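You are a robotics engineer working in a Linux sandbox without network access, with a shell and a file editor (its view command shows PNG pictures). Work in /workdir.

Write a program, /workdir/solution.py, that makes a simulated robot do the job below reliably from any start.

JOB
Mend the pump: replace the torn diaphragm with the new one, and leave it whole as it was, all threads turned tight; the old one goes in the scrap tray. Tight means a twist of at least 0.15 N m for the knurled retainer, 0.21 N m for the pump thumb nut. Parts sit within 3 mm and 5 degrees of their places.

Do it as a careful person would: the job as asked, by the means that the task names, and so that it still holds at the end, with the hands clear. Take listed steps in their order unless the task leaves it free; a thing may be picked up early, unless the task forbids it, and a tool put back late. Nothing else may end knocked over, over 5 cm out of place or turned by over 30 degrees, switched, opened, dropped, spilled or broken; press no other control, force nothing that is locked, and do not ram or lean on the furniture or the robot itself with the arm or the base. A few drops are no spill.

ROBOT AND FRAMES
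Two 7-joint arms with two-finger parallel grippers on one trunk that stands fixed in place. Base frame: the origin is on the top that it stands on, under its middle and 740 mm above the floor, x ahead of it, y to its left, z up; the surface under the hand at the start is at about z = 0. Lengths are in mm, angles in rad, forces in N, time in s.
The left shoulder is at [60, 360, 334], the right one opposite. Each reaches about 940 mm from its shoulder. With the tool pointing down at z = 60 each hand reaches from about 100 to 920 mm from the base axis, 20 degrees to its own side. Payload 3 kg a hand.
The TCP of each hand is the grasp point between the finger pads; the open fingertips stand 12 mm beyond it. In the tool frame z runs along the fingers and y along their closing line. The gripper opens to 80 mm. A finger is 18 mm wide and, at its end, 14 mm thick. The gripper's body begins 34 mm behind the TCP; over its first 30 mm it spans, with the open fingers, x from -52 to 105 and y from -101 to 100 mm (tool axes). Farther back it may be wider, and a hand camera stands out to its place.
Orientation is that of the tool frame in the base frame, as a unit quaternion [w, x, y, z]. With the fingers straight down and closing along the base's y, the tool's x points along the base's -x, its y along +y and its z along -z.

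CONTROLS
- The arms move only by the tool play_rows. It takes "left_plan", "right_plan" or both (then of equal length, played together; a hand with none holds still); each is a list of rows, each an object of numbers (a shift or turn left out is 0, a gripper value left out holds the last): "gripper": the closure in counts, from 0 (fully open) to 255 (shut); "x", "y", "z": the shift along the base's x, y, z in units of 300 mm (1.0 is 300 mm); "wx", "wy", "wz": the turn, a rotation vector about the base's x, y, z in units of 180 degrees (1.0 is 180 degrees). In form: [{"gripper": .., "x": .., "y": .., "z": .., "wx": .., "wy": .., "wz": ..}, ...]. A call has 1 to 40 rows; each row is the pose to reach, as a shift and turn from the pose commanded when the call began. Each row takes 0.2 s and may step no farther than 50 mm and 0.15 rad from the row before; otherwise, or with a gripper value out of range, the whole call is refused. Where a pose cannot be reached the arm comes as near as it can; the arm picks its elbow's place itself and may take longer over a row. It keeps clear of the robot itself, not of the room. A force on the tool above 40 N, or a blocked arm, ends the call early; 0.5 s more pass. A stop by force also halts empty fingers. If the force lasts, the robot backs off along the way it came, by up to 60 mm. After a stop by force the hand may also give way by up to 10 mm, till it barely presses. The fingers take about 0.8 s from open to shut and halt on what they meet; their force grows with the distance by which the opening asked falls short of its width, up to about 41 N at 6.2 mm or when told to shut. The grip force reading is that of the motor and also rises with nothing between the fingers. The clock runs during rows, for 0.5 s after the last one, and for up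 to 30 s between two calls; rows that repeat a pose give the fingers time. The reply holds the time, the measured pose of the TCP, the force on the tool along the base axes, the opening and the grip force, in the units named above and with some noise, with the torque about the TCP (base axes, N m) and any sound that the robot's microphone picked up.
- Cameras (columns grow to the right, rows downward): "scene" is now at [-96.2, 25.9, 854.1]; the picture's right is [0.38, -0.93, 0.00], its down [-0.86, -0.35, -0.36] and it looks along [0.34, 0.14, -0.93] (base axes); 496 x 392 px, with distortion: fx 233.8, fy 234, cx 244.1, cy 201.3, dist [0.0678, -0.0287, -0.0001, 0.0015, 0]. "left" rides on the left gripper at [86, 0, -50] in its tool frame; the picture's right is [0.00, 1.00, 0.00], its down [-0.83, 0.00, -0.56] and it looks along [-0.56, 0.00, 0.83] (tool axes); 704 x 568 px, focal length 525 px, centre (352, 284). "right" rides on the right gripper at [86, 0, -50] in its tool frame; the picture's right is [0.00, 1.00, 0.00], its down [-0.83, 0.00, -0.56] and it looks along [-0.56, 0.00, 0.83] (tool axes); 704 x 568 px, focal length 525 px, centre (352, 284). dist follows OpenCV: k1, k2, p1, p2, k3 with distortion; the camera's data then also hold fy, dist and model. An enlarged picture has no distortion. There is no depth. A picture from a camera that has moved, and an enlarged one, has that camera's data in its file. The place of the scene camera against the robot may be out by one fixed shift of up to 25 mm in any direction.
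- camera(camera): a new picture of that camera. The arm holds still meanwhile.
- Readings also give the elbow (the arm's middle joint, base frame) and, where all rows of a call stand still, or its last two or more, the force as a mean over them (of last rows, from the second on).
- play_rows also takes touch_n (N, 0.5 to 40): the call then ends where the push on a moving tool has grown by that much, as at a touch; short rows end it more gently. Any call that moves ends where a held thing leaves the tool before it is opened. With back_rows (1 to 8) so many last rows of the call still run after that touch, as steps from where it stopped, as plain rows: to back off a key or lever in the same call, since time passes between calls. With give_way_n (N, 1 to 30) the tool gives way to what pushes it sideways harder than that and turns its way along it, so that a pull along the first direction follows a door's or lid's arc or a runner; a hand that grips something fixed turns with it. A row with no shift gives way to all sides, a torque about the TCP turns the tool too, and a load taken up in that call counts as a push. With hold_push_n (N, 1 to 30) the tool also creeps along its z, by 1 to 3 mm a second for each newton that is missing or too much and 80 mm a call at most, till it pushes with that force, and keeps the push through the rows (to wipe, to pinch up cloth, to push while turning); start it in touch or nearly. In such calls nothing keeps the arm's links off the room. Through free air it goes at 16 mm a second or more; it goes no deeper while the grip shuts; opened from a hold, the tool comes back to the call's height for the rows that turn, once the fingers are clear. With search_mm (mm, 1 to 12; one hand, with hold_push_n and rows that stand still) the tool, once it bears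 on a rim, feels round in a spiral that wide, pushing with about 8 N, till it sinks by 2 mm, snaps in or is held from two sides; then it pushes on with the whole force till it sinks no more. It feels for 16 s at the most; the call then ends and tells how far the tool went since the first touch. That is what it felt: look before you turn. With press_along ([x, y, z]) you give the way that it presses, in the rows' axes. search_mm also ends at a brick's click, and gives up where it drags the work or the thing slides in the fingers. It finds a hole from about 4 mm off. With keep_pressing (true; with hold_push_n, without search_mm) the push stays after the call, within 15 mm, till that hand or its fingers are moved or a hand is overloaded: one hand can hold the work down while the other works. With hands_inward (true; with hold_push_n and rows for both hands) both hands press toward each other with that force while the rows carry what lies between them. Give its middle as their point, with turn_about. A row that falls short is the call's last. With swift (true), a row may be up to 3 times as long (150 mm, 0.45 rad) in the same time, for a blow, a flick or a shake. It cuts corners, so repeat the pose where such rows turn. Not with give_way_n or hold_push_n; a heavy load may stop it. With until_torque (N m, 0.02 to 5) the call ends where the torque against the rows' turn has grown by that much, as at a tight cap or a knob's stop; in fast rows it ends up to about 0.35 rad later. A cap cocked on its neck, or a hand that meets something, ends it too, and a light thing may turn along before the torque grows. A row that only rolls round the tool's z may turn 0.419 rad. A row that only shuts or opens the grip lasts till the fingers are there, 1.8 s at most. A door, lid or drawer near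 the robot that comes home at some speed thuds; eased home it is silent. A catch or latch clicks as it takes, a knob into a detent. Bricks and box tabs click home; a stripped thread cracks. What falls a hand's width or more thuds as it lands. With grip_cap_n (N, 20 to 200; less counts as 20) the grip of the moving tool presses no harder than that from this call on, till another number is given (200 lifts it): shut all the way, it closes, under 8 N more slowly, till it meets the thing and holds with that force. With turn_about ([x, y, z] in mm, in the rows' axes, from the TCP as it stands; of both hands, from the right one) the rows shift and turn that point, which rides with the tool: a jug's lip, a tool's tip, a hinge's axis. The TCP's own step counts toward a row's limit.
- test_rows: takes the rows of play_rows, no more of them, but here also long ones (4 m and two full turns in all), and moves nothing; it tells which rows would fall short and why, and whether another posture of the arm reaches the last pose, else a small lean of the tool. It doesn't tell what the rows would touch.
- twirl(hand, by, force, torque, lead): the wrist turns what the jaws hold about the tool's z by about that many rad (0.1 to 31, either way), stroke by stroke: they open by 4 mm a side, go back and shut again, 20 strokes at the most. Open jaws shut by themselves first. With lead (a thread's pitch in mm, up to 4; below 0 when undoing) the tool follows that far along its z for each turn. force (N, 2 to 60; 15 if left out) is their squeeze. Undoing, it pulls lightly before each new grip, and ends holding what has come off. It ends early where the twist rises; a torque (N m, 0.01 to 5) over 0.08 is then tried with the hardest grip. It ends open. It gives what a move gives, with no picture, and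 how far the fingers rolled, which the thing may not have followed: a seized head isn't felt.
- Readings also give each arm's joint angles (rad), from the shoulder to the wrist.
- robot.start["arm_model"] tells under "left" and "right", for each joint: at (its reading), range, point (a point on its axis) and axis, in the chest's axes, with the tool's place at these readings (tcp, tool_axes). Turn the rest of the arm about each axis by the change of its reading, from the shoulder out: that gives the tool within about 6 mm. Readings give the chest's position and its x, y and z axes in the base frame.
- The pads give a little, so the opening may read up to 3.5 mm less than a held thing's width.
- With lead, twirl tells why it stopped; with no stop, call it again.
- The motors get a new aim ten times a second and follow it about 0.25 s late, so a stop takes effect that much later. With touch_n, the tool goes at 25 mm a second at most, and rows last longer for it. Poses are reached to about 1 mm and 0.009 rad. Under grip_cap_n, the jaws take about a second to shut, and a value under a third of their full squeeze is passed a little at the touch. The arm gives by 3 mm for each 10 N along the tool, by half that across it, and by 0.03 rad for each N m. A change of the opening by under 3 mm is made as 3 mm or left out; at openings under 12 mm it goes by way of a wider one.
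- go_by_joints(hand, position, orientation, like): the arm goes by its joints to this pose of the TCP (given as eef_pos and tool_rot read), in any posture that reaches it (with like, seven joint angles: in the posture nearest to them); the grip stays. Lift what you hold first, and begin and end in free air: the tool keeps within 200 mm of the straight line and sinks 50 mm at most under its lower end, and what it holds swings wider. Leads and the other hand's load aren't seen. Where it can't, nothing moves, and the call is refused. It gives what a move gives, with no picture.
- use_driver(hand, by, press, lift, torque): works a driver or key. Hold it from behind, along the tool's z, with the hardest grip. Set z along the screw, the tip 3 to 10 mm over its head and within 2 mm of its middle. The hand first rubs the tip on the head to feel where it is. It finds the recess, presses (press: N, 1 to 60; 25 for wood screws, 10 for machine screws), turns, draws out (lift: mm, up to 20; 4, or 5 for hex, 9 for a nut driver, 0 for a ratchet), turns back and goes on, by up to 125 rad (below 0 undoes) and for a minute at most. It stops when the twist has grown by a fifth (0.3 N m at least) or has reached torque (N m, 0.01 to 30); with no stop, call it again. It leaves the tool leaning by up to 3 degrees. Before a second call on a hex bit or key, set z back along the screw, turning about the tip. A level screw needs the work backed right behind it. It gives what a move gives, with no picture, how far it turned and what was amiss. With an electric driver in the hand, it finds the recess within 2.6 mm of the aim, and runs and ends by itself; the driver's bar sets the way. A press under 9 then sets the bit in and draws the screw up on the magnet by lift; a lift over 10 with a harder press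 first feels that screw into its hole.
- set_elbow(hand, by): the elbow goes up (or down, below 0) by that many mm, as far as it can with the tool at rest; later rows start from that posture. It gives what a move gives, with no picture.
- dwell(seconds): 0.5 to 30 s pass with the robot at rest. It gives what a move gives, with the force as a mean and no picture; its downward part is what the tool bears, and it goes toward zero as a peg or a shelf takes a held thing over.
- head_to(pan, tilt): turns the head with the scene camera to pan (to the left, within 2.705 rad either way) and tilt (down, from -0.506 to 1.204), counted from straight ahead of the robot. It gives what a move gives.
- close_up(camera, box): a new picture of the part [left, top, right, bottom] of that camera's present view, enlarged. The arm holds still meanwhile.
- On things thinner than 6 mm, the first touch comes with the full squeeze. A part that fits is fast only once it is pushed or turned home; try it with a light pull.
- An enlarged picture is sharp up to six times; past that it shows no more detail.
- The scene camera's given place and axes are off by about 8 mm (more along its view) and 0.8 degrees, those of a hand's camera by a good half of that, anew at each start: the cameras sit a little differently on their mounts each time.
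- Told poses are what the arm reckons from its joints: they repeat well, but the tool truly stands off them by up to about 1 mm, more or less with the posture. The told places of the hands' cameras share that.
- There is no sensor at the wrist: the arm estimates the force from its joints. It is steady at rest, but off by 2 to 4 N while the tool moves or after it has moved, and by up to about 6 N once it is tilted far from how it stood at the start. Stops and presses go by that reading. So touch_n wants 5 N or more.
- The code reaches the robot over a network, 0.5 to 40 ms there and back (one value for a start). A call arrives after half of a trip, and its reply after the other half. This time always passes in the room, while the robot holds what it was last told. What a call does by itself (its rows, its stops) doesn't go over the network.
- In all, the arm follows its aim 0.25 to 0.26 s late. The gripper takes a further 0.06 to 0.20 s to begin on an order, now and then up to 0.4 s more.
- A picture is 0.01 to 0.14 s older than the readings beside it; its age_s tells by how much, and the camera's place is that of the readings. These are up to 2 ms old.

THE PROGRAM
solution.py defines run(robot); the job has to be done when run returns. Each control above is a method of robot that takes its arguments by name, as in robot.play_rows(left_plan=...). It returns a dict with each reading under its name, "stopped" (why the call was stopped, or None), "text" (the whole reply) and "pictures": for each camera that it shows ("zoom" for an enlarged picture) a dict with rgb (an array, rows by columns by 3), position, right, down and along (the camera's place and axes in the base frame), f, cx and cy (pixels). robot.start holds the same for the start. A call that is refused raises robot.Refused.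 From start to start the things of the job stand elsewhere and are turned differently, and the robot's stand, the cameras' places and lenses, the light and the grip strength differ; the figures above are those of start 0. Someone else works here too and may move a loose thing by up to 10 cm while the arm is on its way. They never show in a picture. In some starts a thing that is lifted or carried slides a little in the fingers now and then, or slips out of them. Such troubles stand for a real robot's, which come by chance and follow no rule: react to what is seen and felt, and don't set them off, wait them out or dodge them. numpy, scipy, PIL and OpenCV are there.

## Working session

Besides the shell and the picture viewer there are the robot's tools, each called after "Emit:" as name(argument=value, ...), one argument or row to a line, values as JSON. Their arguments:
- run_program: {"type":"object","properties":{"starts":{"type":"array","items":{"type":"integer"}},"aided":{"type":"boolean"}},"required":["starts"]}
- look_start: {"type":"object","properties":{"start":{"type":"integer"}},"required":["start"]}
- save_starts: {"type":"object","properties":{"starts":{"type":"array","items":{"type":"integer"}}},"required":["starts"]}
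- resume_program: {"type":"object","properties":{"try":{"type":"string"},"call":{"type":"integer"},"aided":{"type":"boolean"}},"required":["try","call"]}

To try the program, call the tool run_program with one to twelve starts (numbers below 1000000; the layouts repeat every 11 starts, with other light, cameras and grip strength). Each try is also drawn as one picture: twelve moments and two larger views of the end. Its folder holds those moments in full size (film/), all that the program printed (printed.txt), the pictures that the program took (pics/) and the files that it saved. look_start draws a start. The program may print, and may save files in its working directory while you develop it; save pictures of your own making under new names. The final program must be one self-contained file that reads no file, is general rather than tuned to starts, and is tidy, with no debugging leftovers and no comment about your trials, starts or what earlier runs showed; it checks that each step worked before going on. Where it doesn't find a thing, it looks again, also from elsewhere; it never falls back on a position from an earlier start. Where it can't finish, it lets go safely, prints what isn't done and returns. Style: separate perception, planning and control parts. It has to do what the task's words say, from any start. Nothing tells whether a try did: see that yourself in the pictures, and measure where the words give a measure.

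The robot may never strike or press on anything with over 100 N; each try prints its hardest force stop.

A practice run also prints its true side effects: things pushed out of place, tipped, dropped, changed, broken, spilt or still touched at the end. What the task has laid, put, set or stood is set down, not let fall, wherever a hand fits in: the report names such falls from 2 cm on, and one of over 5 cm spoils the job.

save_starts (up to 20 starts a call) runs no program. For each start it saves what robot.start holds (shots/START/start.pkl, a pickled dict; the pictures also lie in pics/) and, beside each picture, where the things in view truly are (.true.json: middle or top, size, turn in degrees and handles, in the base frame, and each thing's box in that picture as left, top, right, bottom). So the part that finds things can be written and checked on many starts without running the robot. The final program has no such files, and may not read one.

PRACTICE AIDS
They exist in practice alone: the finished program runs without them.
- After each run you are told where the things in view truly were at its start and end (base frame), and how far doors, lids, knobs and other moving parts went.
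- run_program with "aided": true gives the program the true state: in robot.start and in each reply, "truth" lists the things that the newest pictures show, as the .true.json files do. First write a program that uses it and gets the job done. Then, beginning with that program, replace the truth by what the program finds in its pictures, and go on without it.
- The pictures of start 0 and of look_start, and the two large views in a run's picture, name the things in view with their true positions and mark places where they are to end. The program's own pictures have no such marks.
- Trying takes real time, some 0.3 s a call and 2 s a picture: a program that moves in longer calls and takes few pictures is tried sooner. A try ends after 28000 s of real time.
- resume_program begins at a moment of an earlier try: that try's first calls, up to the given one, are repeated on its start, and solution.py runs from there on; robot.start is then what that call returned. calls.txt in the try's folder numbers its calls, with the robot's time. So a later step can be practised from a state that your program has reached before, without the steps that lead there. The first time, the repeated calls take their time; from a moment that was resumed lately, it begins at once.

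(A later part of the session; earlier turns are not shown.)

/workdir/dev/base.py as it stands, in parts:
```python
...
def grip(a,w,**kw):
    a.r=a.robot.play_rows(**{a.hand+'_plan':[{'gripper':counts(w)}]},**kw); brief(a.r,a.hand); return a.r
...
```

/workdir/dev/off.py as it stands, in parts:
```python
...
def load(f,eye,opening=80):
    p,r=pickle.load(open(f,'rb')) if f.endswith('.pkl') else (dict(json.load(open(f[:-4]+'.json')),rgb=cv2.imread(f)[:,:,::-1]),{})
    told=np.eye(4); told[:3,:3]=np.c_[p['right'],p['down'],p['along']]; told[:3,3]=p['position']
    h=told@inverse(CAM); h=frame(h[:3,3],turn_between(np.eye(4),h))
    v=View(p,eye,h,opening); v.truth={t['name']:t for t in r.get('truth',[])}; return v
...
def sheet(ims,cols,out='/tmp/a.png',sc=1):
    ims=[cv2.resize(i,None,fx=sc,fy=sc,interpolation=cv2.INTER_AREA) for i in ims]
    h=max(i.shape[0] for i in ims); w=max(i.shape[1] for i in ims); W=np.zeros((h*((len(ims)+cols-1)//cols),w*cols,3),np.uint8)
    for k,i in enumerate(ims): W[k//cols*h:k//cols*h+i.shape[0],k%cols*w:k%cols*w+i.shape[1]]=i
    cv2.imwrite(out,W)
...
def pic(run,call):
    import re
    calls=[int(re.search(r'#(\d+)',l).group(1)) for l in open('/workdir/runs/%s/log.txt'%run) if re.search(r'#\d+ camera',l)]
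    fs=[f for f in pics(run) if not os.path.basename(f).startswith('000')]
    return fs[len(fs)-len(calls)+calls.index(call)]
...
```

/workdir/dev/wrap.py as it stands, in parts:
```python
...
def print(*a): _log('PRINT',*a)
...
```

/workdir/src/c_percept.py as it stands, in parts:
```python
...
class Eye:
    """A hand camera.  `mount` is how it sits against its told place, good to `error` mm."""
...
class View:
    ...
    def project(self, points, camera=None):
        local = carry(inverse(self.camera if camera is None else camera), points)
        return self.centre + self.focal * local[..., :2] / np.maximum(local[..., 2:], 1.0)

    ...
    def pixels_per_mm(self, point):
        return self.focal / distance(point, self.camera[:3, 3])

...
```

Emit:
run_program(
  starts=[22,23,24,25,26,27,28,29,30,31,32,41],
  aided=true,
)

```text
start 22: the program ran to its end; ended at 593 s after 373 calls; force stops 0; side effects: none; picture: runs/027_start22/film.png
truly, at the start (base frame, mm): pump body middle [163.0, 174.0, 71.0], turned -131.0 degrees; new diaphragm middle [223.0, 505.0, 22.0], turned -86.0 degrees; chamber plate middle [192.0, 208.0, 90.0], turned -131.0 degrees; valve plate middle [192.0, 208.0, 102.0], turned -131.0 degrees; head gasket middle [192.0, 208.0, 109.0], turned -131.0 degrees; pump head middle [185.0, 214.0, 121.0], turned -131.0 degrees; pump thumb nut middle [221.0, 241.0, 139.0], turned -131.0 degrees; pump thumb nut middle [163.0, 175.0, 139.0], turned -131.0 degrees; pump scrap top [162.0, -61.0, 4.0], turned -120.0 degrees; pump leaflet middle [443.0, 209.0, 133.0], turned -76.0 degrees; blue hose plug middle [388.0, 742.0, 15.0], turned -177.0 degrees; red hose plug middle [354.0, 742.0, 15.0], turned -180.0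 degrees; blue hose plug middle [426.0, 742.0, 15.0], turned -179.0 degrees; green hose plug middle [460.0, 742.0, 15.0], turned -179.0 degrees; spares board middle [185.0, 543.0, 14.0], turned -86.0 degrees; green hose plug middle [498.0, 742.0, 15.0], turned 0.0 degrees
truly, at the end (base frame, mm): pump body middle [253.0, 101.0, 71.0], turned -82.0 degrees; new diaphragm middle [223.0, 505.0, 22.0], turned -86.0 degrees; chamber plate middle [247.0, 145.0, 90.0], turned -82.0 degrees; valve plate middle [247.0, 145.0, 102.0], turned -82.0 degrees; head gasket middle [247.0, 145.0, 109.0], turned -82.0 degrees; pump head middle [237.0, 144.0, 121.0], turned -82.0 degrees; pump thumb nut middle [294.0, -83.0, 9.0], turned -110.0 degrees; pump scrap top [162.0, -61.0, 4.0], turned -120.0 degrees; pump leaflet middle [443.0, 209.0, 133.0], turned -76.0 degrees; red hose plug middle [354.0, 742.0, 15.0], turned -180.0 degrees; blue hose plug middle [388.0, 742.0, 15.0], turned -177.0 degrees; blue hose plug middle [426.0, 742.0, 15.0], turned -179.0 degrees; spares board middle [185.0, 543.0, 14.0], turned -86.0 degrees; green hose plug middle [460.0, 742.0, 15.0], turned -179.0 degrees; scrap tray middle [162.0, -61.0, 18.0], turned -120.0 degrees; green hose plug middle [498.0, 742.0, 15.0], turned 0.0 degrees

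start 23: the program ran to its end; ended at 839 s after 448 calls; force stops 1, the hardest at 40 N; side effects: none; picture: runs/027_start23/film.png
truly, at the start (base frame, mm): pump body middle [144.0, 142.0, 71.0], turned -76.0 degrees; chamber plate middle [133.0, 185.0, 90.0], turned -76.0 degrees; head gasket middle [133.0, 185.0, 109.0], turned -76.0 degrees; pump head middle [123.0, 183.0, 121.0], turned -76.0 degrees; pump thumb nut middle [123.0, 228.0, 139.0], turned -76.0 degrees; pump thumb nut middle [144.0, 143.0, 139.0], turned -76.0 degrees; pump scrap top [182.0, -117.0, 4.0], turned -102.0 degrees; pump leaflet middle [478.0, 218.0, 133.0], turned -80.0 degrees; green hose plug middle [460.0, 692.0, 15.0], turned -179.0 degrees; blue hose plug middle [426.0, 692.0, 15.0], turned -179.0 degrees; green hose plug middle [498.0, 692.0, 15.0], turned 0.0 degrees
truly, at the end (base frame, mm): pump body middle [245.0, 67.0, 71.0], turned -54.0 degrees; chamber plate middle [321.0, -130.0, 41.0], turned -90.0 degrees; valve plate middle [321.0, -131.0, 29.0], turned -90.0 degrees; head gasket middle [321.0, -131.0, 22.0], turned -90.0 degrees; pump head middle [310.0, -130.0, 10.0], turned -90.0 degrees; knurled retainer middle [464.0, -169.0, 7.0], turned -11.0 degrees; pump thumb nut middle [105.0, 99.0, 9.0], turned -7.0 degrees; pump thumb nut middle [263.0, -177.0, 9.0], turned 30.0 degrees; torn diaphragm middle [217.0, 101.0, 90.0], turned -49.0 degrees; pump scrap top [180.0, -124.0, 4.0], turned -103.0 degrees; blue hose plug middle [426.0, 692.0, 15.0], turned -179.0 degrees; green hose plug middle [460.0, 692.0, 15.0], turned -179.0 degrees; scrap tray middle [180.0, -124.0, 18.0], turned -103.0 degrees; sensor hose board middle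 [362.0, 766.0, 4.0], turned -90.0 degrees; green hose plug middle [498.0, 692.0, 15.0], turned 0.0 degrees; blue hose middle [407.0, 784.0, 11.0]

start 24: the program ran to its end; ended at 581 s after 335 calls; force stops 0; side effects: none; picture: runs/027_start24/film.png
truly, at the start (base frame, mm): pump body middle [176.0, 100.0, 71.0], turned -60.0 degrees; chamber plate middle [154.0, 139.0, 90.0], turned -60.0 degrees; head gasket middle [154.0, 139.0, 109.0], turned -60.0 degrees; pump head middle [145.0, 134.0, 121.0], turned -60.0 degrees; pump thumb nut middle [132.0, 177.0, 139.0], turned -60.0 degrees; pump thumb nut middle [175.0, 101.0, 139.0], turned -60.0 degrees; pump scrap top [136.0, -129.0, 4.0], turned -119.0 degrees; pump leaflet middle [480.0, 223.0, 133.0], turned -79.0 degrees
truly, at the end (base frame, mm): pump body middle [287.0, -25.0, 71.0], turned -52.0 degrees; chamber plate middle [259.0, 10.0, 90.0], turned -52.0 degrees; valve plate middle [259.0, 11.0, 103.0], turned -51.0 degrees; head gasket middle [257.0, 15.0, 144.0], turned -52.0 degrees; pump head middle [454.0, -170.0, 10.0], turned -90.0 degrees; pump thumb nut middle [384.0, -161.0, 9.0], turned -153.0 degrees; pump thumb nut middle [539.0, -276.0, 15.0], turned 177.0 degrees; pump scrap top [136.0, -129.0, 4.0], turned -119.0 degrees; red hose plug middle [316.0, 692.0, 15.0], turned 0.0 degrees; red hose plug middle [354.0, 692.0, 15.0], turned -180.0 degrees; yellow hose plug middle [282.0, 692.0, 15.0], turned -178.0 degrees; blue hose plug middle [388.0, 692.0, 15.0], turned -177.0 degrees; yellow hose plug middle [244.0, 692.0, 15.0], turned -179.0 degrees; pump leaflet middle [480.0, 223.0, 133.0], turned -79.0 degrees; blue hose plug middle [426.0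, 692.0, 15.0], turned -179.0 degrees; green hose plug middle [460.0, 692.0, 15.0], turned -179.0 degrees

start 25: the program ran to its end; ended at 852 s after 449 calls; force stops 0; side effects: pump torn was dropped, not set down; picture: runs/027_start25/film.png
truly, at the start (base frame, mm): pump body middle [226.0, 144.0, 71.0], turned -47.0 degrees; new diaphragm middle [234.0, 503.0, 22.0], turned -76.0 degrees; chamber plate middle [195.0, 177.0, 90.0], turned -47.0 degrees; valve plate middle [195.0, 177.0, 102.0], turned -47.0 degrees; head gasket middle [195.0, 177.0, 109.0], turned -47.0 degrees; pump head middle [188.0, 170.0, 121.0], turned -47.0 degrees; pump thumb nut middle [165.0, 209.0, 139.0], turned -47.0 degrees; pump thumb nut middle [225.0, 145.0, 139.0], turned -47.0 degrees; pump scrap top [129.0, -132.0, 4.0], turned -97.0 degrees; pump leaflet middle [505.0, 194.0, 133.0], turned -94.0 degrees; spares board middle [190.0, 534.0, 14.0], turned -76.0 degrees; red hose plug middle [316.0, 692.0, 15.0], turned 0.0 degrees; yellow hose plug middle [282.0, 692.0, 15.0], turned -178.0 degrees; red hose plug middle [354.0, 692.0, 15.0], turned -180.0 degrees; blue hose plug middle [388.0, 692.0, 15.0], turned -177.0 degrees; blue hose plug middle [426.0, 692.0, 15.0], turned -179.0 degrees
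truly, at the end (base frame, mm): pump body middle [234.0, 68.0, 71.0], turned -61.0 degrees; new diaphragm middle [234.0, 503.0, 22.0], turned -76.0 degrees; chamber plate middle [308.0, -122.0, 17.0], turned -95.0 degrees; valve plate middle [368.0, -168.0, 29.0], turned -90.0 degrees; head gasket middle [368.0, -168.0, 22.0], turned -90.0 degrees; pump head middle [358.0, -168.0, 10.0], turned -90.0 degrees; knurled retainer middle [392.0, -90.0, 7.0], turned 28.0 degrees; pump thumb nut middle [342.0, -80.0, 9.0], turned 68.0 degrees; pump thumb nut middle [259.0, -113.0, 12.0], turned -177.0 degrees; torn diaphragm middle [209.0, 103.0, 90.0], turned -60.0 degrees; pump scrap top [129.0, -132.0, 4.0], turned -97.0 degrees; red hose plug middle [316.0, 692.0, 15.0], turned 0.0 degrees; red hose plug middle [354.0, 692.0, 15.0], turned -180.0 degrees; yellow hose plug middle [282.0, 692.0, 15.0], turned -178.0 degrees; blue hose plug middle [388.0, 692.0, 15.0], turned -177.0 degrees; blue hose plug middle [426.0, 692.0, 15.0], turned -179.0 degrees

start 26: the program ran to its end; ended at 535 s after 303 calls; force stops 0; side effects: none; picture: runs/027_start26/film.png
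truly, at the start (base frame, mm): pump body middle [112.0, 191.0, 71.0], turned -150.0 degrees; new diaphragm middle [182.0, 499.0, 22.0], turned -94.0 degrees; chamber plate middle [151.0, 214.0, 90.0], turned -150.0 degrees; valve plate middle [151.0, 214.0, 102.0], turned -150.0 degrees; head gasket middle [151.0, 214.0, 109.0], turned -150.0 degrees; pump head middle [146.0, 223.0, 121.0], turned -150.0 degrees; pump thumb nut middle [189.0, 236.0, 139.0], turned -150.0 degrees; pump thumb nut middle [113.0, 192.0, 139.0], turned -150.0 degrees; pump scrap top [184.0, -112.0, 4.0], turned -73.0 degrees; pump leaflet middle [488.0, 170.0, 133.0], turned -90.0 degrees; green hose plug middle [460.0, 692.0, 15.0], turned -179.0 degrees; blue hose plug middle [426.0, 692.0, 15.0], turned -179.0 degrees; green hose plug middle [498.0, 692.0, 15.0], turned 0.0 degrees; blue hose plug middle [388.0, 692.0, 15.0], turned -177.0 degrees
truly, at the end (base frame, mm): pump body middle [251.0, 85.0, 71.0], turned -72.0 degrees; new diaphragm middle [182.0, 499.0, 22.0], turned -94.0 degrees; chamber plate middle [237.0, 128.0, 90.0], turned -72.0 degrees; valve plate middle [237.0, 128.0, 102.0], turned -72.0 degrees; head gasket middle [237.0, 128.0, 109.0], turned -72.0 degrees; pump head middle [228.0, 124.0, 121.0], turned -73.0 degrees; pump thumb nut middle [285.0, -150.0, 15.0], turned -137.0 degrees; pump thumb nut middle [297.0, -171.0, 9.0], turned -85.0 degrees; pump scrap top [184.0, -112.0, 4.0], turned -73.0 degrees; pump leaflet middle [488.0, 170.0, 133.0], turned -90.0 degrees; blue hose plug middle [388.0, 692.0, 15.0], turned -177.0 degrees; blue hose plug middle [426.0, 692.0, 15.0], turned -179.0 degrees; green hose plug middle [460.0, 692.0, 15.0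], turned -179.0 degrees; scrap tray middle [184.0, -112.0, 18.0], turned -73.0 degrees; sensor hose board middle [362.0, 766.0, 4.0], turned -90.0 degrees; green hose plug middle [498.0, 692.0, 15.0], turned 0.0 degrees

start 27: the program ran to its end; ended at 861 s after 490 calls; force stops 0; side effects: pump torn was dropped, not set down; picture: runs/027_start27/film.png
truly, at the start (base frame, mm): pump body middle [161.0, 175.0, 71.0], turned -106.0 degrees; new diaphragm middle [232.0, 508.0, 22.0], turned -86.0 degrees; chamber plate middle [173.0, 218.0, 90.0], turned -106.0 degrees; valve plate middle [173.0, 218.0, 102.0], turned -106.0 degrees; head gasket middle [173.0, 218.0, 109.0], turned -106.0 degrees; pump head middle [164.0, 221.0, 121.0], turned -106.0 degrees; pump thumb nut middle [186.0, 260.0, 139.0], turned -106.0 degrees; pump thumb nut middle [161.0, 176.0, 139.0], turned -106.0 degrees; pump scrap top [144.0, -67.0, 4.0], turned -100.0 degrees; pump leaflet middle [443.0, 269.0, 133.0], turned -84.0 degrees
truly, at the end (base frame, mm): pump body middle [256.0, 75.0, 71.0], turned -72.0 degrees; new diaphragm middle [232.0, 508.0, 22.0], turned -86.0 degrees; chamber plate middle [357.0, -104.0, 17.0], turned -99.0 degrees; valve plate middle [378.0, -121.0, 5.0], turned -94.0 degrees; head gasket middle [281.0, -99.0, 39.0], turned -90.0 degrees; pump head middle [277.0, -99.0, 10.0], turned -90.0 degrees; knurled retainer middle [418.0, -41.0, 7.0], turned 68.0 degrees; pump thumb nut middle [278.0, -99.0, 29.0], turned 44.0 degrees; pump thumb nut middle [240.0, -7.0, 23.0], turned -57.0 degrees; torn diaphragm middle [130.0, 15.0, 21.0], turned 3.0 degrees; pump scrap top [143.0, -67.0, 4.0], turned -100.0 degrees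; scrap tray middle [143.0, -67.0, 18.0], turned -100.0 degrees; red hose plug middle [354.0, 742.0, 15.0], turned -180.0 degrees; blue hose plug middle [388.0, 742.0, 15.0], turned -177.0 degrees; blue hose plug middle [426.0, 742.0, 15.0], turned -179.0 degrees; spares board middle [194.0, 546.0, 14.0], turned -86.0 degrees

start 28: the program ran to its end; ended at 526 s after 303 calls; force stops 0; side effects: none; picture: runs/027_start28/film.png
truly, at the start (base frame, mm): pump body middle [206.0, 155.0, 71.0], turned -52.0 degrees; new diaphragm middle [210.0, 470.0, 22.0], turned -110.0 degrees; chamber plate middle [178.0, 190.0, 90.0], turned -52.0 degrees; valve plate middle [178.0, 190.0, 102.0], turned -52.0 degrees; head gasket middle [178.0, 190.0, 109.0], turned -52.0 degrees; pump head middle [170.0, 184.0, 121.0], turned -52.0 degrees; pump thumb nut middle [151.0, 224.0, 139.0], turned -52.0 degrees; pump thumb nut middle [205.0, 155.0, 139.0], turned -52.0 degrees; pump scrap top [140.0, -116.0, 4.0], turned -93.0 degrees; pump leaflet middle [485.0, 188.0, 133.0], turned -86.0 degrees; blue hose plug middle [426.0, 692.0, 15.0], turned -179.0 degrees; green hose plug middle [460.0, 692.0, 15.0], turned -179.0 degrees; blue hose plug middle [388.0, 692.0, 15.0], turned -177.0 degrees; green hose plug middle [498.0, 692.0, 15.0], turned 0.0 degrees
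truly, at the end (base frame, mm): pump body middle [233.0, 66.0, 71.0], turned -60.0 degrees; new diaphragm middle [210.0, 470.0, 22.0], turned -110.0 degrees; chamber plate middle [210.0, 105.0, 90.0], turned -60.0 degrees; valve plate middle [210.0, 105.0, 102.0], turned -60.0 degrees; head gasket middle [210.0, 105.0, 109.0], turned -60.0 degrees; pump head middle [201.0, 100.0, 121.0], turned -60.0 degrees; pump thumb nut middle [345.0, -159.0, 9.0], turned -32.0 degrees; pump thumb nut middle [293.0, -105.0, 12.0], turned -120.0 degrees; pump scrap top [140.0, -116.0, 4.0], turned -93.0 degrees; pump leaflet middle [485.0, 188.0, 133.0], turned -86.0 degrees; blue hose plug middle [388.0, 692.0, 15.0], turned -177.0 degrees; blue hose plug middle [426.0, 692.0, 15.0], turned -179.0 degrees; green hose plug middle [460.0, 692.0, 15.0], turned -179.0 degrees; scrap tray middle [140.0, -116.0, 18.0], turned -93.0 degrees; sensor hose board middle [362.0, 766.0, 4.0], turned -90.0 degrees; green hose plug middle [498.0, 692.0, 15.0], turned 0.0 degrees

start 29: the program ran to its end; ended at 564 s after 310 calls; force stops 3, the hardest at 40 N; side effects: none; picture: runs/027_start29/film.png
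truly, at the start (base frame, mm): pump body middle [147.0, 150.0, 71.0], turned -99.0 degrees; new diaphragm middle [195.0, 464.0, 22.0], turned -103.0 degrees; chamber plate middle [154.0, 195.0, 90.0], turned -99.0 degrees; head gasket middle [154.0, 195.0, 109.0], turned -99.0 degrees; pump head middle [144.0, 196.0, 121.0], turned -99.0 degrees; pump thumb nut middle [160.0, 238.0, 139.0], turned -99.0 degrees; pump thumb nut middle [147.0, 151.0, 139.0], turned -99.0 degrees; pump scrap top [155.0, -106.0, 4.0], turned -70.0 degrees; pump leaflet middle [505.0, 159.0, 133.0], turned -84.0 degrees
truly, at the end (base frame, mm):

start 30: the program ran to its end; ended at 634 s after 387 calls; force stops 0; side effects: none; picture: runs/027_start30/film.png
truly, at the start (base frame, mm): pump body middle [235.0, 79.0, 71.0], turned -83.0 degrees; new diaphragm middle [208.0, 511.0, 22.0], turned -66.0 degrees; chamber plate middle [229.0, 124.0, 90.0], turned -83.0 degrees; head gasket middle [229.0, 124.0, 109.0], turned -83.0 degrees; pump head middle [220.0, 122.0, 121.0], turned -83.0 degrees; pump thumb nut middle [224.0, 167.0, 139.0], turned -83.0 degrees; pump thumb nut middle [235.0, 80.0, 139.0], turned -83.0 degrees; pump scrap top [127.0, -140.0, 4.0], turned -90.0 degrees; pump leaflet middle [499.0, 214.0, 133.0], turned -78.0 degrees; green hose plug middle [498.0, 692.0, 15.0], turned 0.0 degrees; green hose plug middle [460.0, 692.0, 15.0], turned -179.0 degrees; blue hose plug middle [426.0, 692.0, 15.0], turned -179.0 degrees; blue hose plug middle [388.0, 692.0, 15.0], turned -177.0 degrees
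truly, at the end (base frame, mm): pump body middle [235.0, 78.0, 71.0], turned -83.0 degrees; chamber plate middle [385.0, -49.0, 41.0], turned -90.0 degrees; knurled retainer middle [229.0, 123.0, 88.0], turned -95.0 degrees; torn diaphragm middle [229.0, 123.0, 80.0], turned -83.0 degrees; pump scrap top [127.0, -140.0, 4.0], turned -90.0 degrees; pump leaflet middle [499.0, 214.0, 133.0], turned -78.0 degrees; scrap tray middle [127.0, -140.0, 18.0], turned -90.0 degrees; red hose plug middle [316.0, 692.0, 15.0], turned 0.0 degrees; red hose plug middle [354.0, 692.0, 15.0], turned -180.0 degrees; yellow hose plug middle [282.0, 692.0, 15.0], turned -178.0 degrees; blue hose plug middle [388.0, 692.0, 15.0], turned -177.0 degrees; yellow hose plug middle [244.0, 692.0, 15.0], turned -179.0 degrees; blue hose plug middle [426.0, 692.0, 15.0], turned -179.0 degrees; green hose plug middle [460.0, 692.0, 15.0], turned -179.0 degrees; sensor hose board middle [362.0, 765.0, 4.0], turned -90.0 degrees; red hose middle [335.0, 784.0, 11.0]

start 31: the program ran to its end; ended at 882 s after 500 calls; force stops 0; side effects: pump torn was dropped, not set down; picture: runs/027_start31/film.png
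truly, at the start (base frame, mm): pump body middle [188.0, 119.0, 71.0], turned -120.0 degrees; new diaphragm middle [221.0, 490.0, 22.0], turned -97.0 degrees; chamber plate middle [210.0, 159.0, 90.0], turned -120.0 degrees; head gasket middle [210.0, 159.0, 109.0], turned -120.0 degrees; pump head middle [201.0, 164.0, 121.0], turned -120.0 degrees; pump thumb nut middle [232.0, 197.0, 139.0], turned -120.0 degrees; pump thumb nut middle [188.0, 120.0, 139.0], turned -120.0 degrees; pump scrap top [151.0, -109.0, 4.0], turned -106.0 degrees; pump leaflet middle [498.0, 192.0, 133.0], turned -87.0 degrees
truly, at the end (base frame, mm): pump body middle [227.0, 96.0, 71.0], turned -97.0 degrees; new diaphragm middle [221.0, 490.0, 22.0], turned -97.0 degrees; chamber plate middle [287.0, -100.0, 41.0], turned -90.0 degrees; valve plate middle [287.0, -101.0, 29.0], turned -90.0 degrees; head gasket middle [288.0, -101.0, 22.0], turned -90.0 degrees; pump head middle [278.0, -101.0, 10.0], turned -90.0 degrees; knurled retainer middle [247.0, 99.0, 75.0], turned -17.0 degrees; pump thumb nut middle [352.0, -169.0, 9.0], turned -151.0 degrees; torn diaphragm middle [164.0, -119.0, 6.0], turned -60.0 degrees; pump scrap top [152.0, -109.0, 4.0], turned -106.0 degrees; scrap tray middle [152.0, -109.0, 18.0], turned -106.0 degrees; teal t-shirt middle [353.0, -387.0, 36.0], its own corners (two of the hem, then the upper outer ends) [[357.0, -467.0, 5.0], [349.0, -394.0, 5.0], [451.0, -338.0, 5.0], [276.0, -442.0, 5.0]], the middle of its top edge [376.0, -303.0, 9.0], 20% lying open; soft goods tote middle [362.0, -390.0, 45.0], turned -90.0 degrees; red hose plug middle [354.0, 692.0, 15.0], turned -180.0 degrees; blue hose plug middle [388.0, 692.0, 15.0], turned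 -177.0 degrees; blue hose plug middle [426.0, 692.0, 15.0], turned -179.0 degrees

start 32: the program ran to its end; ended at 815 s after 452 calls; force stops 0; side effects: none; picture: runs/027_start32/film.png
truly, at the start (base frame, mm): pump body middle [207.0, 282.0, 71.0], turned -95.0 degrees; new diaphragm middle [159.0, 479.0, 22.0], turned -108.0 degrees; chamber plate middle [211.0, 327.0, 90.0], turned -95.0 degrees; valve plate middle [211.0, 327.0, 102.0], turned -95.0 degrees; head gasket middle [211.0, 327.0, 109.0], turned -95.0 degrees; pump head middle [201.0, 328.0, 121.0], turned -95.0 degrees; pump thumb nut middle [215.0, 371.0, 139.0], turned -95.0 degrees; pump thumb nut middle [207.0, 283.0, 139.0], turned -95.0 degrees; pump scrap top [153.0, -134.0, 4.0], turned -98.0 degrees; pump leaflet middle [457.0, 220.0, 133.0], turned -93.0 degrees; yellow hose plug middle [244.0, 692.0, 15.0], turned -179.0 degrees; yellow hose middle [262.0, 783.0, 11.0]; yellow hose plug middle [282.0, 692.0, 15.0], turned -178.0 degrees; red hose plug middle [316.0, 692.0, 15.0], turned 0.0 degrees; red hose middle [335.0, 784.0, 11.0]
truly, at the end (base frame, mm): pump body middle [233.0, 87.0, 71.0], turned -86.0 degrees; new diaphragm middle [159.0, 479.0, 22.0], turned -108.0 degrees; chamber plate middle [412.0, -82.0, 13.0], turned -91.0 degrees; head gasket middle [332.0, -160.0, 22.0], turned -90.0 degrees; pump head middle [342.0, -159.0, 10.0], turned 90.0 degrees; knurled retainer middle [372.0, -62.0, 14.0], turned -62.0 degrees; pump thumb nut middle [251.0, -238.0, 15.0], turned 111.0 degrees; torn diaphragm middle [153.0, -125.0, 6.0], turned -149.0 degrees; pump scrap top [153.0, -134.0, 4.0], turned -98.0 degrees; scrap tray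 middle [153.0, -134.0, 18.0], turned -98.0 degrees; red hose plug middle [316.0, 692.0, 15.0], turned 0.0 degrees; red hose plug middle [354.0, 692.0, 15.0], turned -180.0 degrees; yellow hose plug middle [282.0, 692.0, 15.0], turned -178.0 degrees; blue hose plug middle [388.0, 692.0, 15.0], turned -177.0 degrees; yellow hose plug middle [244.0, 692.0, 15.0], turned -179.0 degrees; blue hose plug middle [426.0, 692.0, 15.0], turned -179.0 degrees

start 41: the program ran to its end; ended at 627 s after 392 calls; force stops 0; side effects: none; picture: runs/027_start41/film.png
truly, at the start (base frame, mm): pump body middle [235.0, 79.0, 71.0], turned -83.0 degrees; new diaphragm middle [208.0, 511.0, 22.0], turned -66.0 degrees; chamber plate middle [229.0, 124.0, 90.0], turned -83.0 degrees; head gasket middle [229.0, 124.0, 109.0], turned -83.0 degrees; pump head middle [219.0, 122.0, 121.0], turned -83.0 degrees; pump thumb nut middle [224.0, 167.0, 139.0], turned -83.0 degrees; pump thumb nut middle [235.0, 80.0, 139.0], turned -83.0 degrees; pump scrap top [127.0, -140.0, 4.0], turned -90.0 degrees; pump leaflet middle [498.0, 214.0, 133.0], turned -78.0 degrees
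truly, at the end (base frame, mm): pump body middle [234.0, 79.0, 71.0], turned -83.0 degrees; new diaphragm middle [208.0, 511.0, 22.0], turned -66.0 degrees; chamber plate middle [381.0, -51.0, 41.0], turned -90.0 degrees; valve plate middle [382.0, -51.0, 29.0], turned -90.0 degrees; head gasket middle [383.0, -50.0, 22.0], turned -90.0 degrees; pump head middle [374.0, -50.0, 10.0], turned -90.0 degrees; knurled retainer middle [228.0, 123.0, 88.0], turned -93.0 degrees; torn diaphragm middle [228.0, 123.0, 80.0], turned -83.0 degrees; pump scrap top [127.0, -140.0, 4.0], turned -90.0 degrees; pump leaflet middle [498.0, 214.0, 133.0], turned -78.0 degrees; scrap tray middle [127.0, -140.0, 18.0], turned -90.0 degrees; red hose plug middle [316.0, 692.0, 15.0], turned 0.0 degrees; red hose plug middle [354.0, 692.0, 15.0], turned -180.0 degrees; yellow hose plug middle [282.0, 692.0, 15.0], turned -178.0 degrees; blue hose plug middle [388.0, 692.0, 15.0], turned -177.0 degrees; yellow hose plug middle [244.0, 692.0, 15.0], turned -179.0 degrees
```

```bash
cd /workdir; for s in 30 41; do grep CURVE runs/027_start$s/log.txt | awk '{ $1=""; $2=""; printf "%s;", $0}' | sed -e 's/ twist / T/g' -e 's/ give / G/g' -e 's/ [-0-9.]* [-0-9.]* [-0-9.]* T/ T/g' -e 's/\.0\b//g' -e 's/  */ /g' -e 's/, / /g'; echo; echo; done; grep -h -i "crack\|sound\|heard" runs/027_start{30,41}/log.txt | cut -c1-200 | head
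```

```text
 thumb nut [-83 -83 -83]; 0.10 T-0.37 G-0.28; 0.10 T-0.28 G-0.33 [-83 -73 -83]; 0.10 T-0.23 G-0.28; 0.10 T-0.17 G-0.09 [-83 -63 -83]; 0.50 T0.03 G0.00; 0.50 T0.00 G0.00 [-83 -5 -83]; -0.20 T-0.03 G0.00; -0.20 T0.03 G0.00 [-83 -27 -83]; -0.20 T0.06 G0.00; -0.20 T0.02 G0.00 [-83 -51 -83]; -0.20 T0.08 G0.28; -0.20 T0.27 G0.28 [-83 -73 -83]; -0.20 T0.33 G0.28; -0.20 T0.34 G0.28 [-83 -82 -83]; -0.20 T0.35 G0.33; -0.20 T0.32 G0.28 [-83 -83 -83]; -0.20 T0.33 G0.28; -0.20 T0.36 G0.61 [-83 -83 -83]; -0.20 T0.28 G0.61; -0.20 T0.34 G0.28 [-83 -83 -83]; -0.20 T0.36 G0.28; -0.20 T0.38 G0.28 [-83 -83 -83]; -0.20 T0.33 G0.28; -0.20 T0.30 G0.28 [-83 -83 -83]; -0.20 T0.29 G0.38; -0.20 T0.26 G0.43 [-83 -83 -83]; -0.20 T0.27 G0.28; -0.20 T0.33 G0.33 [-83 -83 -83]; -0.20 T0.36 G0.33; -0.20 T0.35 G0.33 [-83 -83 -83]; -0.20 T0.26 G0.33; -0.20 T0.32 G0.28 [-83 -83 -83]; retainer [-83 -83]; 0.10 T-0.09 G0.00; 0.10 T0.00 G-0.00 [-71 -83]; 0.10 T-0.04 G0.00; 0.10 T-0.01 G0.00 [-60 -83]; 0.50 T0.00 G0.00; -0.15 T-0.02 G0.00 [-39 -83]; -0.15 T0.00 G-0.05; -0.15 T-0.03 G0.00 [-56 -83]; -0.15 T0.11 G0.05; -0.15 T0.09 G0.00 [-74 -83]; -0.15 T0.08 G0.28; -0.15 T0.14 G0.00 [-84 -83]; -0.15 T0.25 G0.28; -0.15 T0.04 G0.00 [-91 -83]; -0.15 T0.31 G0.33; -0.15 T0.22 G0.28 [-93 -83]; -0.15 T0.17 G0.33; -0.15 T0.25 G0.28 [-94 -83]; -0.15 T0.19 G0.28; -0.15 T0.30 G0.28 [-94 -83]; -0.15 T0.15 G0.33; -0.15 T0.20 G0.28 [-94 -83]; -0.15 T0.23 G0.24; -0.15 T0.35 G0.38 [-95 -83]; -0.15 T0.36 G0.28; -0.15 T0.36 G0.42 [-95 -83]; -0.15 T0.39 G0.33;

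 thumb nut [-83 -83 -83]; 0.10 T-0.25 G-0.24; 0.10 T-0.25 G-0.24 [-83 -82 -83]; 0.10 T-0.36 G-0.56; 0.10 T-0.27 G-0.24 [-83 -72 -83]; 0.50 T0.00 G0.00; 0.50 T-0.01 G0.00 [-83 -15 -83]; -0.20 T0.00 G0.00; -0.20 T-0.07 G-0.14 [-83 -37 -83]; -0.20 T0.05 G0.00; -0.20 T0.22 G0.00 [-83 -60 -83]; -0.20 T0.28 G0.00; -0.20 T0.36 G0.28 [-83 -81 -83]; -0.20 T0.32 G0.38; -0.20 T0.39 G0.47 [-83 -82 -83]; -0.20 T0.22 G0.38; -0.20 T0.34 G0.28 [-83 -82 -83]; -0.20 T0.26 G0.47; -0.20 T0.36 G0.28 [-83 -82 -83]; -0.20 T0.26 G0.33; -0.20 T0.35 G0.33 [-83 -82 -83]; -0.20 T0.21 G0.28; -0.20 T0.28 G0.00 [-83 -82 -83]; -0.20 T0.31 G0.38; -0.20 T0.35 G0.28 [-83 -83 -83]; -0.20 T0.28 G0.28; -0.20 T0.25 G0.28 [-83 -83 -83]; -0.20 T0.37 G0.28; -0.20 T0.35 G0.33 [-83 -83 -83]; -0.20 T0.31 G0.00; -0.20 T0.24 G0.28 [-83 -83 -83]; -0.20 T0.29 G0.28; -0.20 T0.35 G0.28 [-83 -83 -83]; retainer [-83 -83]; 0.10 T-0.12 G-0.28; 0.10 T-0.06 G0.00 [-72 -83]; 0.10 T-0.05 G0.00; 0.10 T0.01 G0.00 [-60 -83]; 0.50 T0.00 G0.00; -0.15 T0.00 G0.00 [-39 -83]; -0.15 T0.09 G0.00; -0.15 T-0.02 G0.00 [-57 -83]; -0.15 T0.04 G0.00; -0.15 T0.07 G0.00 [-74 -83]; -0.15 T0.19 G0.09; -0.15 T0.14 G0.00 [-83 -83]; -0.15 T0.12 G0.19; -0.15 T0.05 G0.00 [-86 -83]; -0.15 T0.22 G0.28; -0.15 T0.09 G0.28 [-88 -83]; -0.15 T0.08 G-0.00; -0.15 T0.21 G0.28 [-89 -83]; -0.15 T0.21 G0.38; -0.15 T0.19 G0.28 [-90 -83]; -0.15 T0.18 G0.19; -0.15 T0.18 G0.33 [-90 -83]; -0.15 T0.24 G0.09; -0.15 T0.09 G0.00 [-92 -83]; -0.15 T0.27 G0.33; -0.15 T0.25 G0.28 [-93 -83]; -0.15 T0.29 G0.28;
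```

```bash
cd /workdir; cat > dev/drops.py <<'E'
import re,sys,glob,numpy as np
for d in sorted(glob.glob('/workdir/runs/%s_start*'%sys.argv[1])):
    L=open(d+'/log.txt').read().split('\n'); ev=[]
    for i,l in enumerate(L):
        m=re.search(r'DROP (.*) \[(.*)\]',l)
        if not m: continue
        p=np.array([float(x) for x in m[2].split()]); w=None; res='?'
        for k in L[i+1:]:
            x=re.search(r'WATCH .*? (\[.*\])',k)
            if x and res=='?': w=eval(x[1])
            if ' took' in k: res='took'; break
            if 'LOST' in k: res='LOST'; break
            if 'STEP' in k or 'DROP' in k: res='next'; break
        ev.append('  %s t%.0f at(%d %d %d) -> %s %s'%(m[1].split()[-1] if 'plate' not in m[1] else m[1][:5],float(l.split()[0]),*p,' '.join('(%d %d %d t%s)'%(*c,t) for c,y,t,f in w or []),res))
    if ev: print(d[-2:]); print('\n'.join(ev))
E
python3 dev/drops.py 027
```

```text
22
  nut t161 at(288 -100 62) -> (241 189 139 t0) (330 -113 9 t180) took
  nut t218 at(288 -100 113) ->  LOST
  nut t310 at(288 -100 131) -> (259 -170 12 t44) (293 -83 9 t180) LOST
  head t387 at(247 144 170) -> (237 144 121 t0) took
  head t401 at(247 144 170) -> (237 144 121 t0) took
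23
  nut t155 at(312 -120 131) -> (193 139 139 t0) (310 -121 9 t0) took
  nut t196 at(312 -120 94) -> (193 139 139 t0) (263 -177 9 t180) LOST
  nut t316 at(245 26 185) -> (172 46 9 t0) (263 -177 9 t180) took
  nut t373 at(244 -39 185) ->  LOST
  valve t438 at(218 103 170) -> (219 104 103 t0) took
  valve t456 at(321 -131 51) -> (321 -131 29 t0) took
  chamb t506 at(219 102 156) -> (218 103 90 t0) took
  chamb t521 at(218 102 185) -> (219 104 90 t0) took
  retainer t666 at(226 89 185) -> (218 104 91 t0) took
  retainer t743 at(218 104 172) -> (218 104 94 t0) took
  diaphragm t788 at(218 102 171) -> (219 104 80 t0) took
  diaphragm t816 at(218 103 156) -> (217 101 90 t27) LOST
24
  nut t155 at(298 -43 185) -> (232 45 139 t0) (539 -276 15 t90) LOST
  nut t277 at(384 -160 113) -> (384 -159 9 t0) (539 -276 15 t90) took
  nut t318 at(384 -158 86) -> (374 -159 9 t0) (539 -276 15 t90) took
  gasket t408 at(266 2 185) -> (257 15 144 t0) LOST
25
  nut t150 at(237 57 185) -> (192 147 139 t0) (233 69 147 t0) took
  nut t280 at(330 -128 185) -> (342 -81 9 t180) (288 -100 9 t0) LOST
  gasket t379 at(212 105 185) -> (212 107 109 t0) took
  gasket t399 at(368 -170 153) -> (368 -169 22 t0) took
  chamb t483 at(349 -150 185) -> (308 -122 17 t17) LOST
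  retainer t648 at(212 107 185) -> (212 107 91 t0) took
  retainer t723 at(212 107 185) -> (212 107 91 t0) took
  diaphragm t825 at(212 106 185) -> (209 103 90 t29) LOST
26
  nut t262 at(301 -111 185) -> (265 -81 12 t44) (316 -113 9 t0) took
  nut t329 at(264 -80 114) ->  LOST
  head t354 at(408 -160 45) ->  LOST
27
  nut t155 at(250 62 185) -> (228 160 139 t0) (226 27 22 t90) LOST
  nut t298 at(231 132 185) -> (247 115 139 t180) (226 27 23 t90) LOST
  head t352 at(241 117 170) -> (232 115 121 t0) took
  head t369 at(240 78 185) -> (232 115 121 t0) took
  gasket t409 at(287 -100 105) -> (287 -100 39 t0) LOST
  valve t469 at(376 -110 130) -> (375 -111 5 t0) took
  chamb t530 at(375 -110 165) -> (361 -96 17 t0) LOST
  retainer t718 at(368 -30 95) -> (371 37 7 t180) took
  retainer t817 at(424 -29 128) ->  LOST
  diaphragm t836 at(193 24 185) -> (130 15 21 t50) LOST
28
  nut t255 at(298 -101 185) -> (313 -124 10 t15) (294 -105 12 t44) took
  head t325 at(400 -120 28) ->  LOST
29
  nut t157 at(288 -100 95) -> (201 151 139 t0) (334 -80 9 t180) LOST
  nut t307 at(288 -100 95) -> (289 -97 9 t0) (334 -80 9 t180) LOST
31
  nut t153 at(288 -100 95) -> (236 185 139 t0) (295 -92 9 t0) took
  nut t188 at(294 -91 72) -> (236 185 139 t0) (309 -85 15 t90) LOST
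  nut t304 at(280 -50 167) -> (290 -4 9 t180) (309 -85 15 t90) took
  nut t336 at(286 -3 128) -> (291 -4 9 t180) (309 -85 15 t90) LOST
  head t384 at(288 -100 149) -> (294 -101 10 t0) took
  head t416 at(303 -96 99) -> (294 -100 10 t0) took
  valve t499 at(287 -99 134) -> (288 -101 29 t0) took
  chamb t559 at(286 -100 64) -> (286 -100 41 t0) took
  retainer t723 at(267 32 185) -> (247 99 75 t0) took
  retainer t753 at(360 0 72) -> (247 99 75 t0) took
  diaphragm t816 at(192 -83 176) -> (164 -119 6 t0) LOST
32
  nut t255 at(227 176 185) -> (227 175 147 t0) (280 -80 9 t0) took
  nut t279 at(230 71 185) -> (229 117 139 t0) (280 -80 9 t0) LOST
  head t320 at(229 95 185) -> (218 131 121 t0) took
  head t337 at(240 -140 185) -> (355 -95 10 t180) took
  gasket t404 at(226 133 156) -> (229 132 109 t0) took
  gasket t423 at(350 -158 185) -> (332 -160 22 t0) LOST
  valve t479 at(408 -70 27) -> (459 -153 5 t0) took
  valve t544 at(458 -151 156) ->  LOST
  chamb t568 at(416 -80 64) -> (412 -82 13 t10) LOST
  retainer t737 at(376 -60 95) -> (372 -62 14 t44) LOST
```

```bash
cd /workdir
cat > /tmp/c.py <<'E'
exec(open('/workdir/dev/off.py').read())
import re
def crops(run,t0,t1,T,n=3,half=30):
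    L=open('/workdir/runs/%s/log.txt'%run).read().split('\n'); out=[]
    calls=[int(re.search(r'#(\d+)',l)[1]) for l in L if re.search(r'#\d+ camera',l) and t0<float(l.split()[0])<t1]
    for c in calls:
        f=pic(run,c); v=load(f,Eye()); p=v.project(np.array(T,float)); s=v.pixels_per_mm(T)
        if 30<p[0]<674 and 30<p[1]<538:
            r=int(half*s); im=cv2.getRectSubPix(cv2.imread(f),(2*r,2*r),tuple(map(float,p)))
            out.append((s,cv2.resize(im,(230,230),interpolation=cv2.INTER_CUBIC)[::-1,::-1]))
    return [i for s,i in sorted(out,key=lambda e:-e[0])[:n]]
ims=crops('027_start27',718,800,(371,37,7))+crops('027_start32',737,790,(372,-62,14))+crops('027_start29',157,290,(334,-80,9))+crops('027_start28',255,290,(294,-105,12))
ims+=crops('027_start32',337,400,(355,-95,15),3,75)+crops('027_start23',816,900,(217,101,90),2,60)+crops('027_start27',155,200,(226,27,22),1,60)
sheet(ims,6)
E
python3 /tmp/c.py
```

```text
(no output)
```

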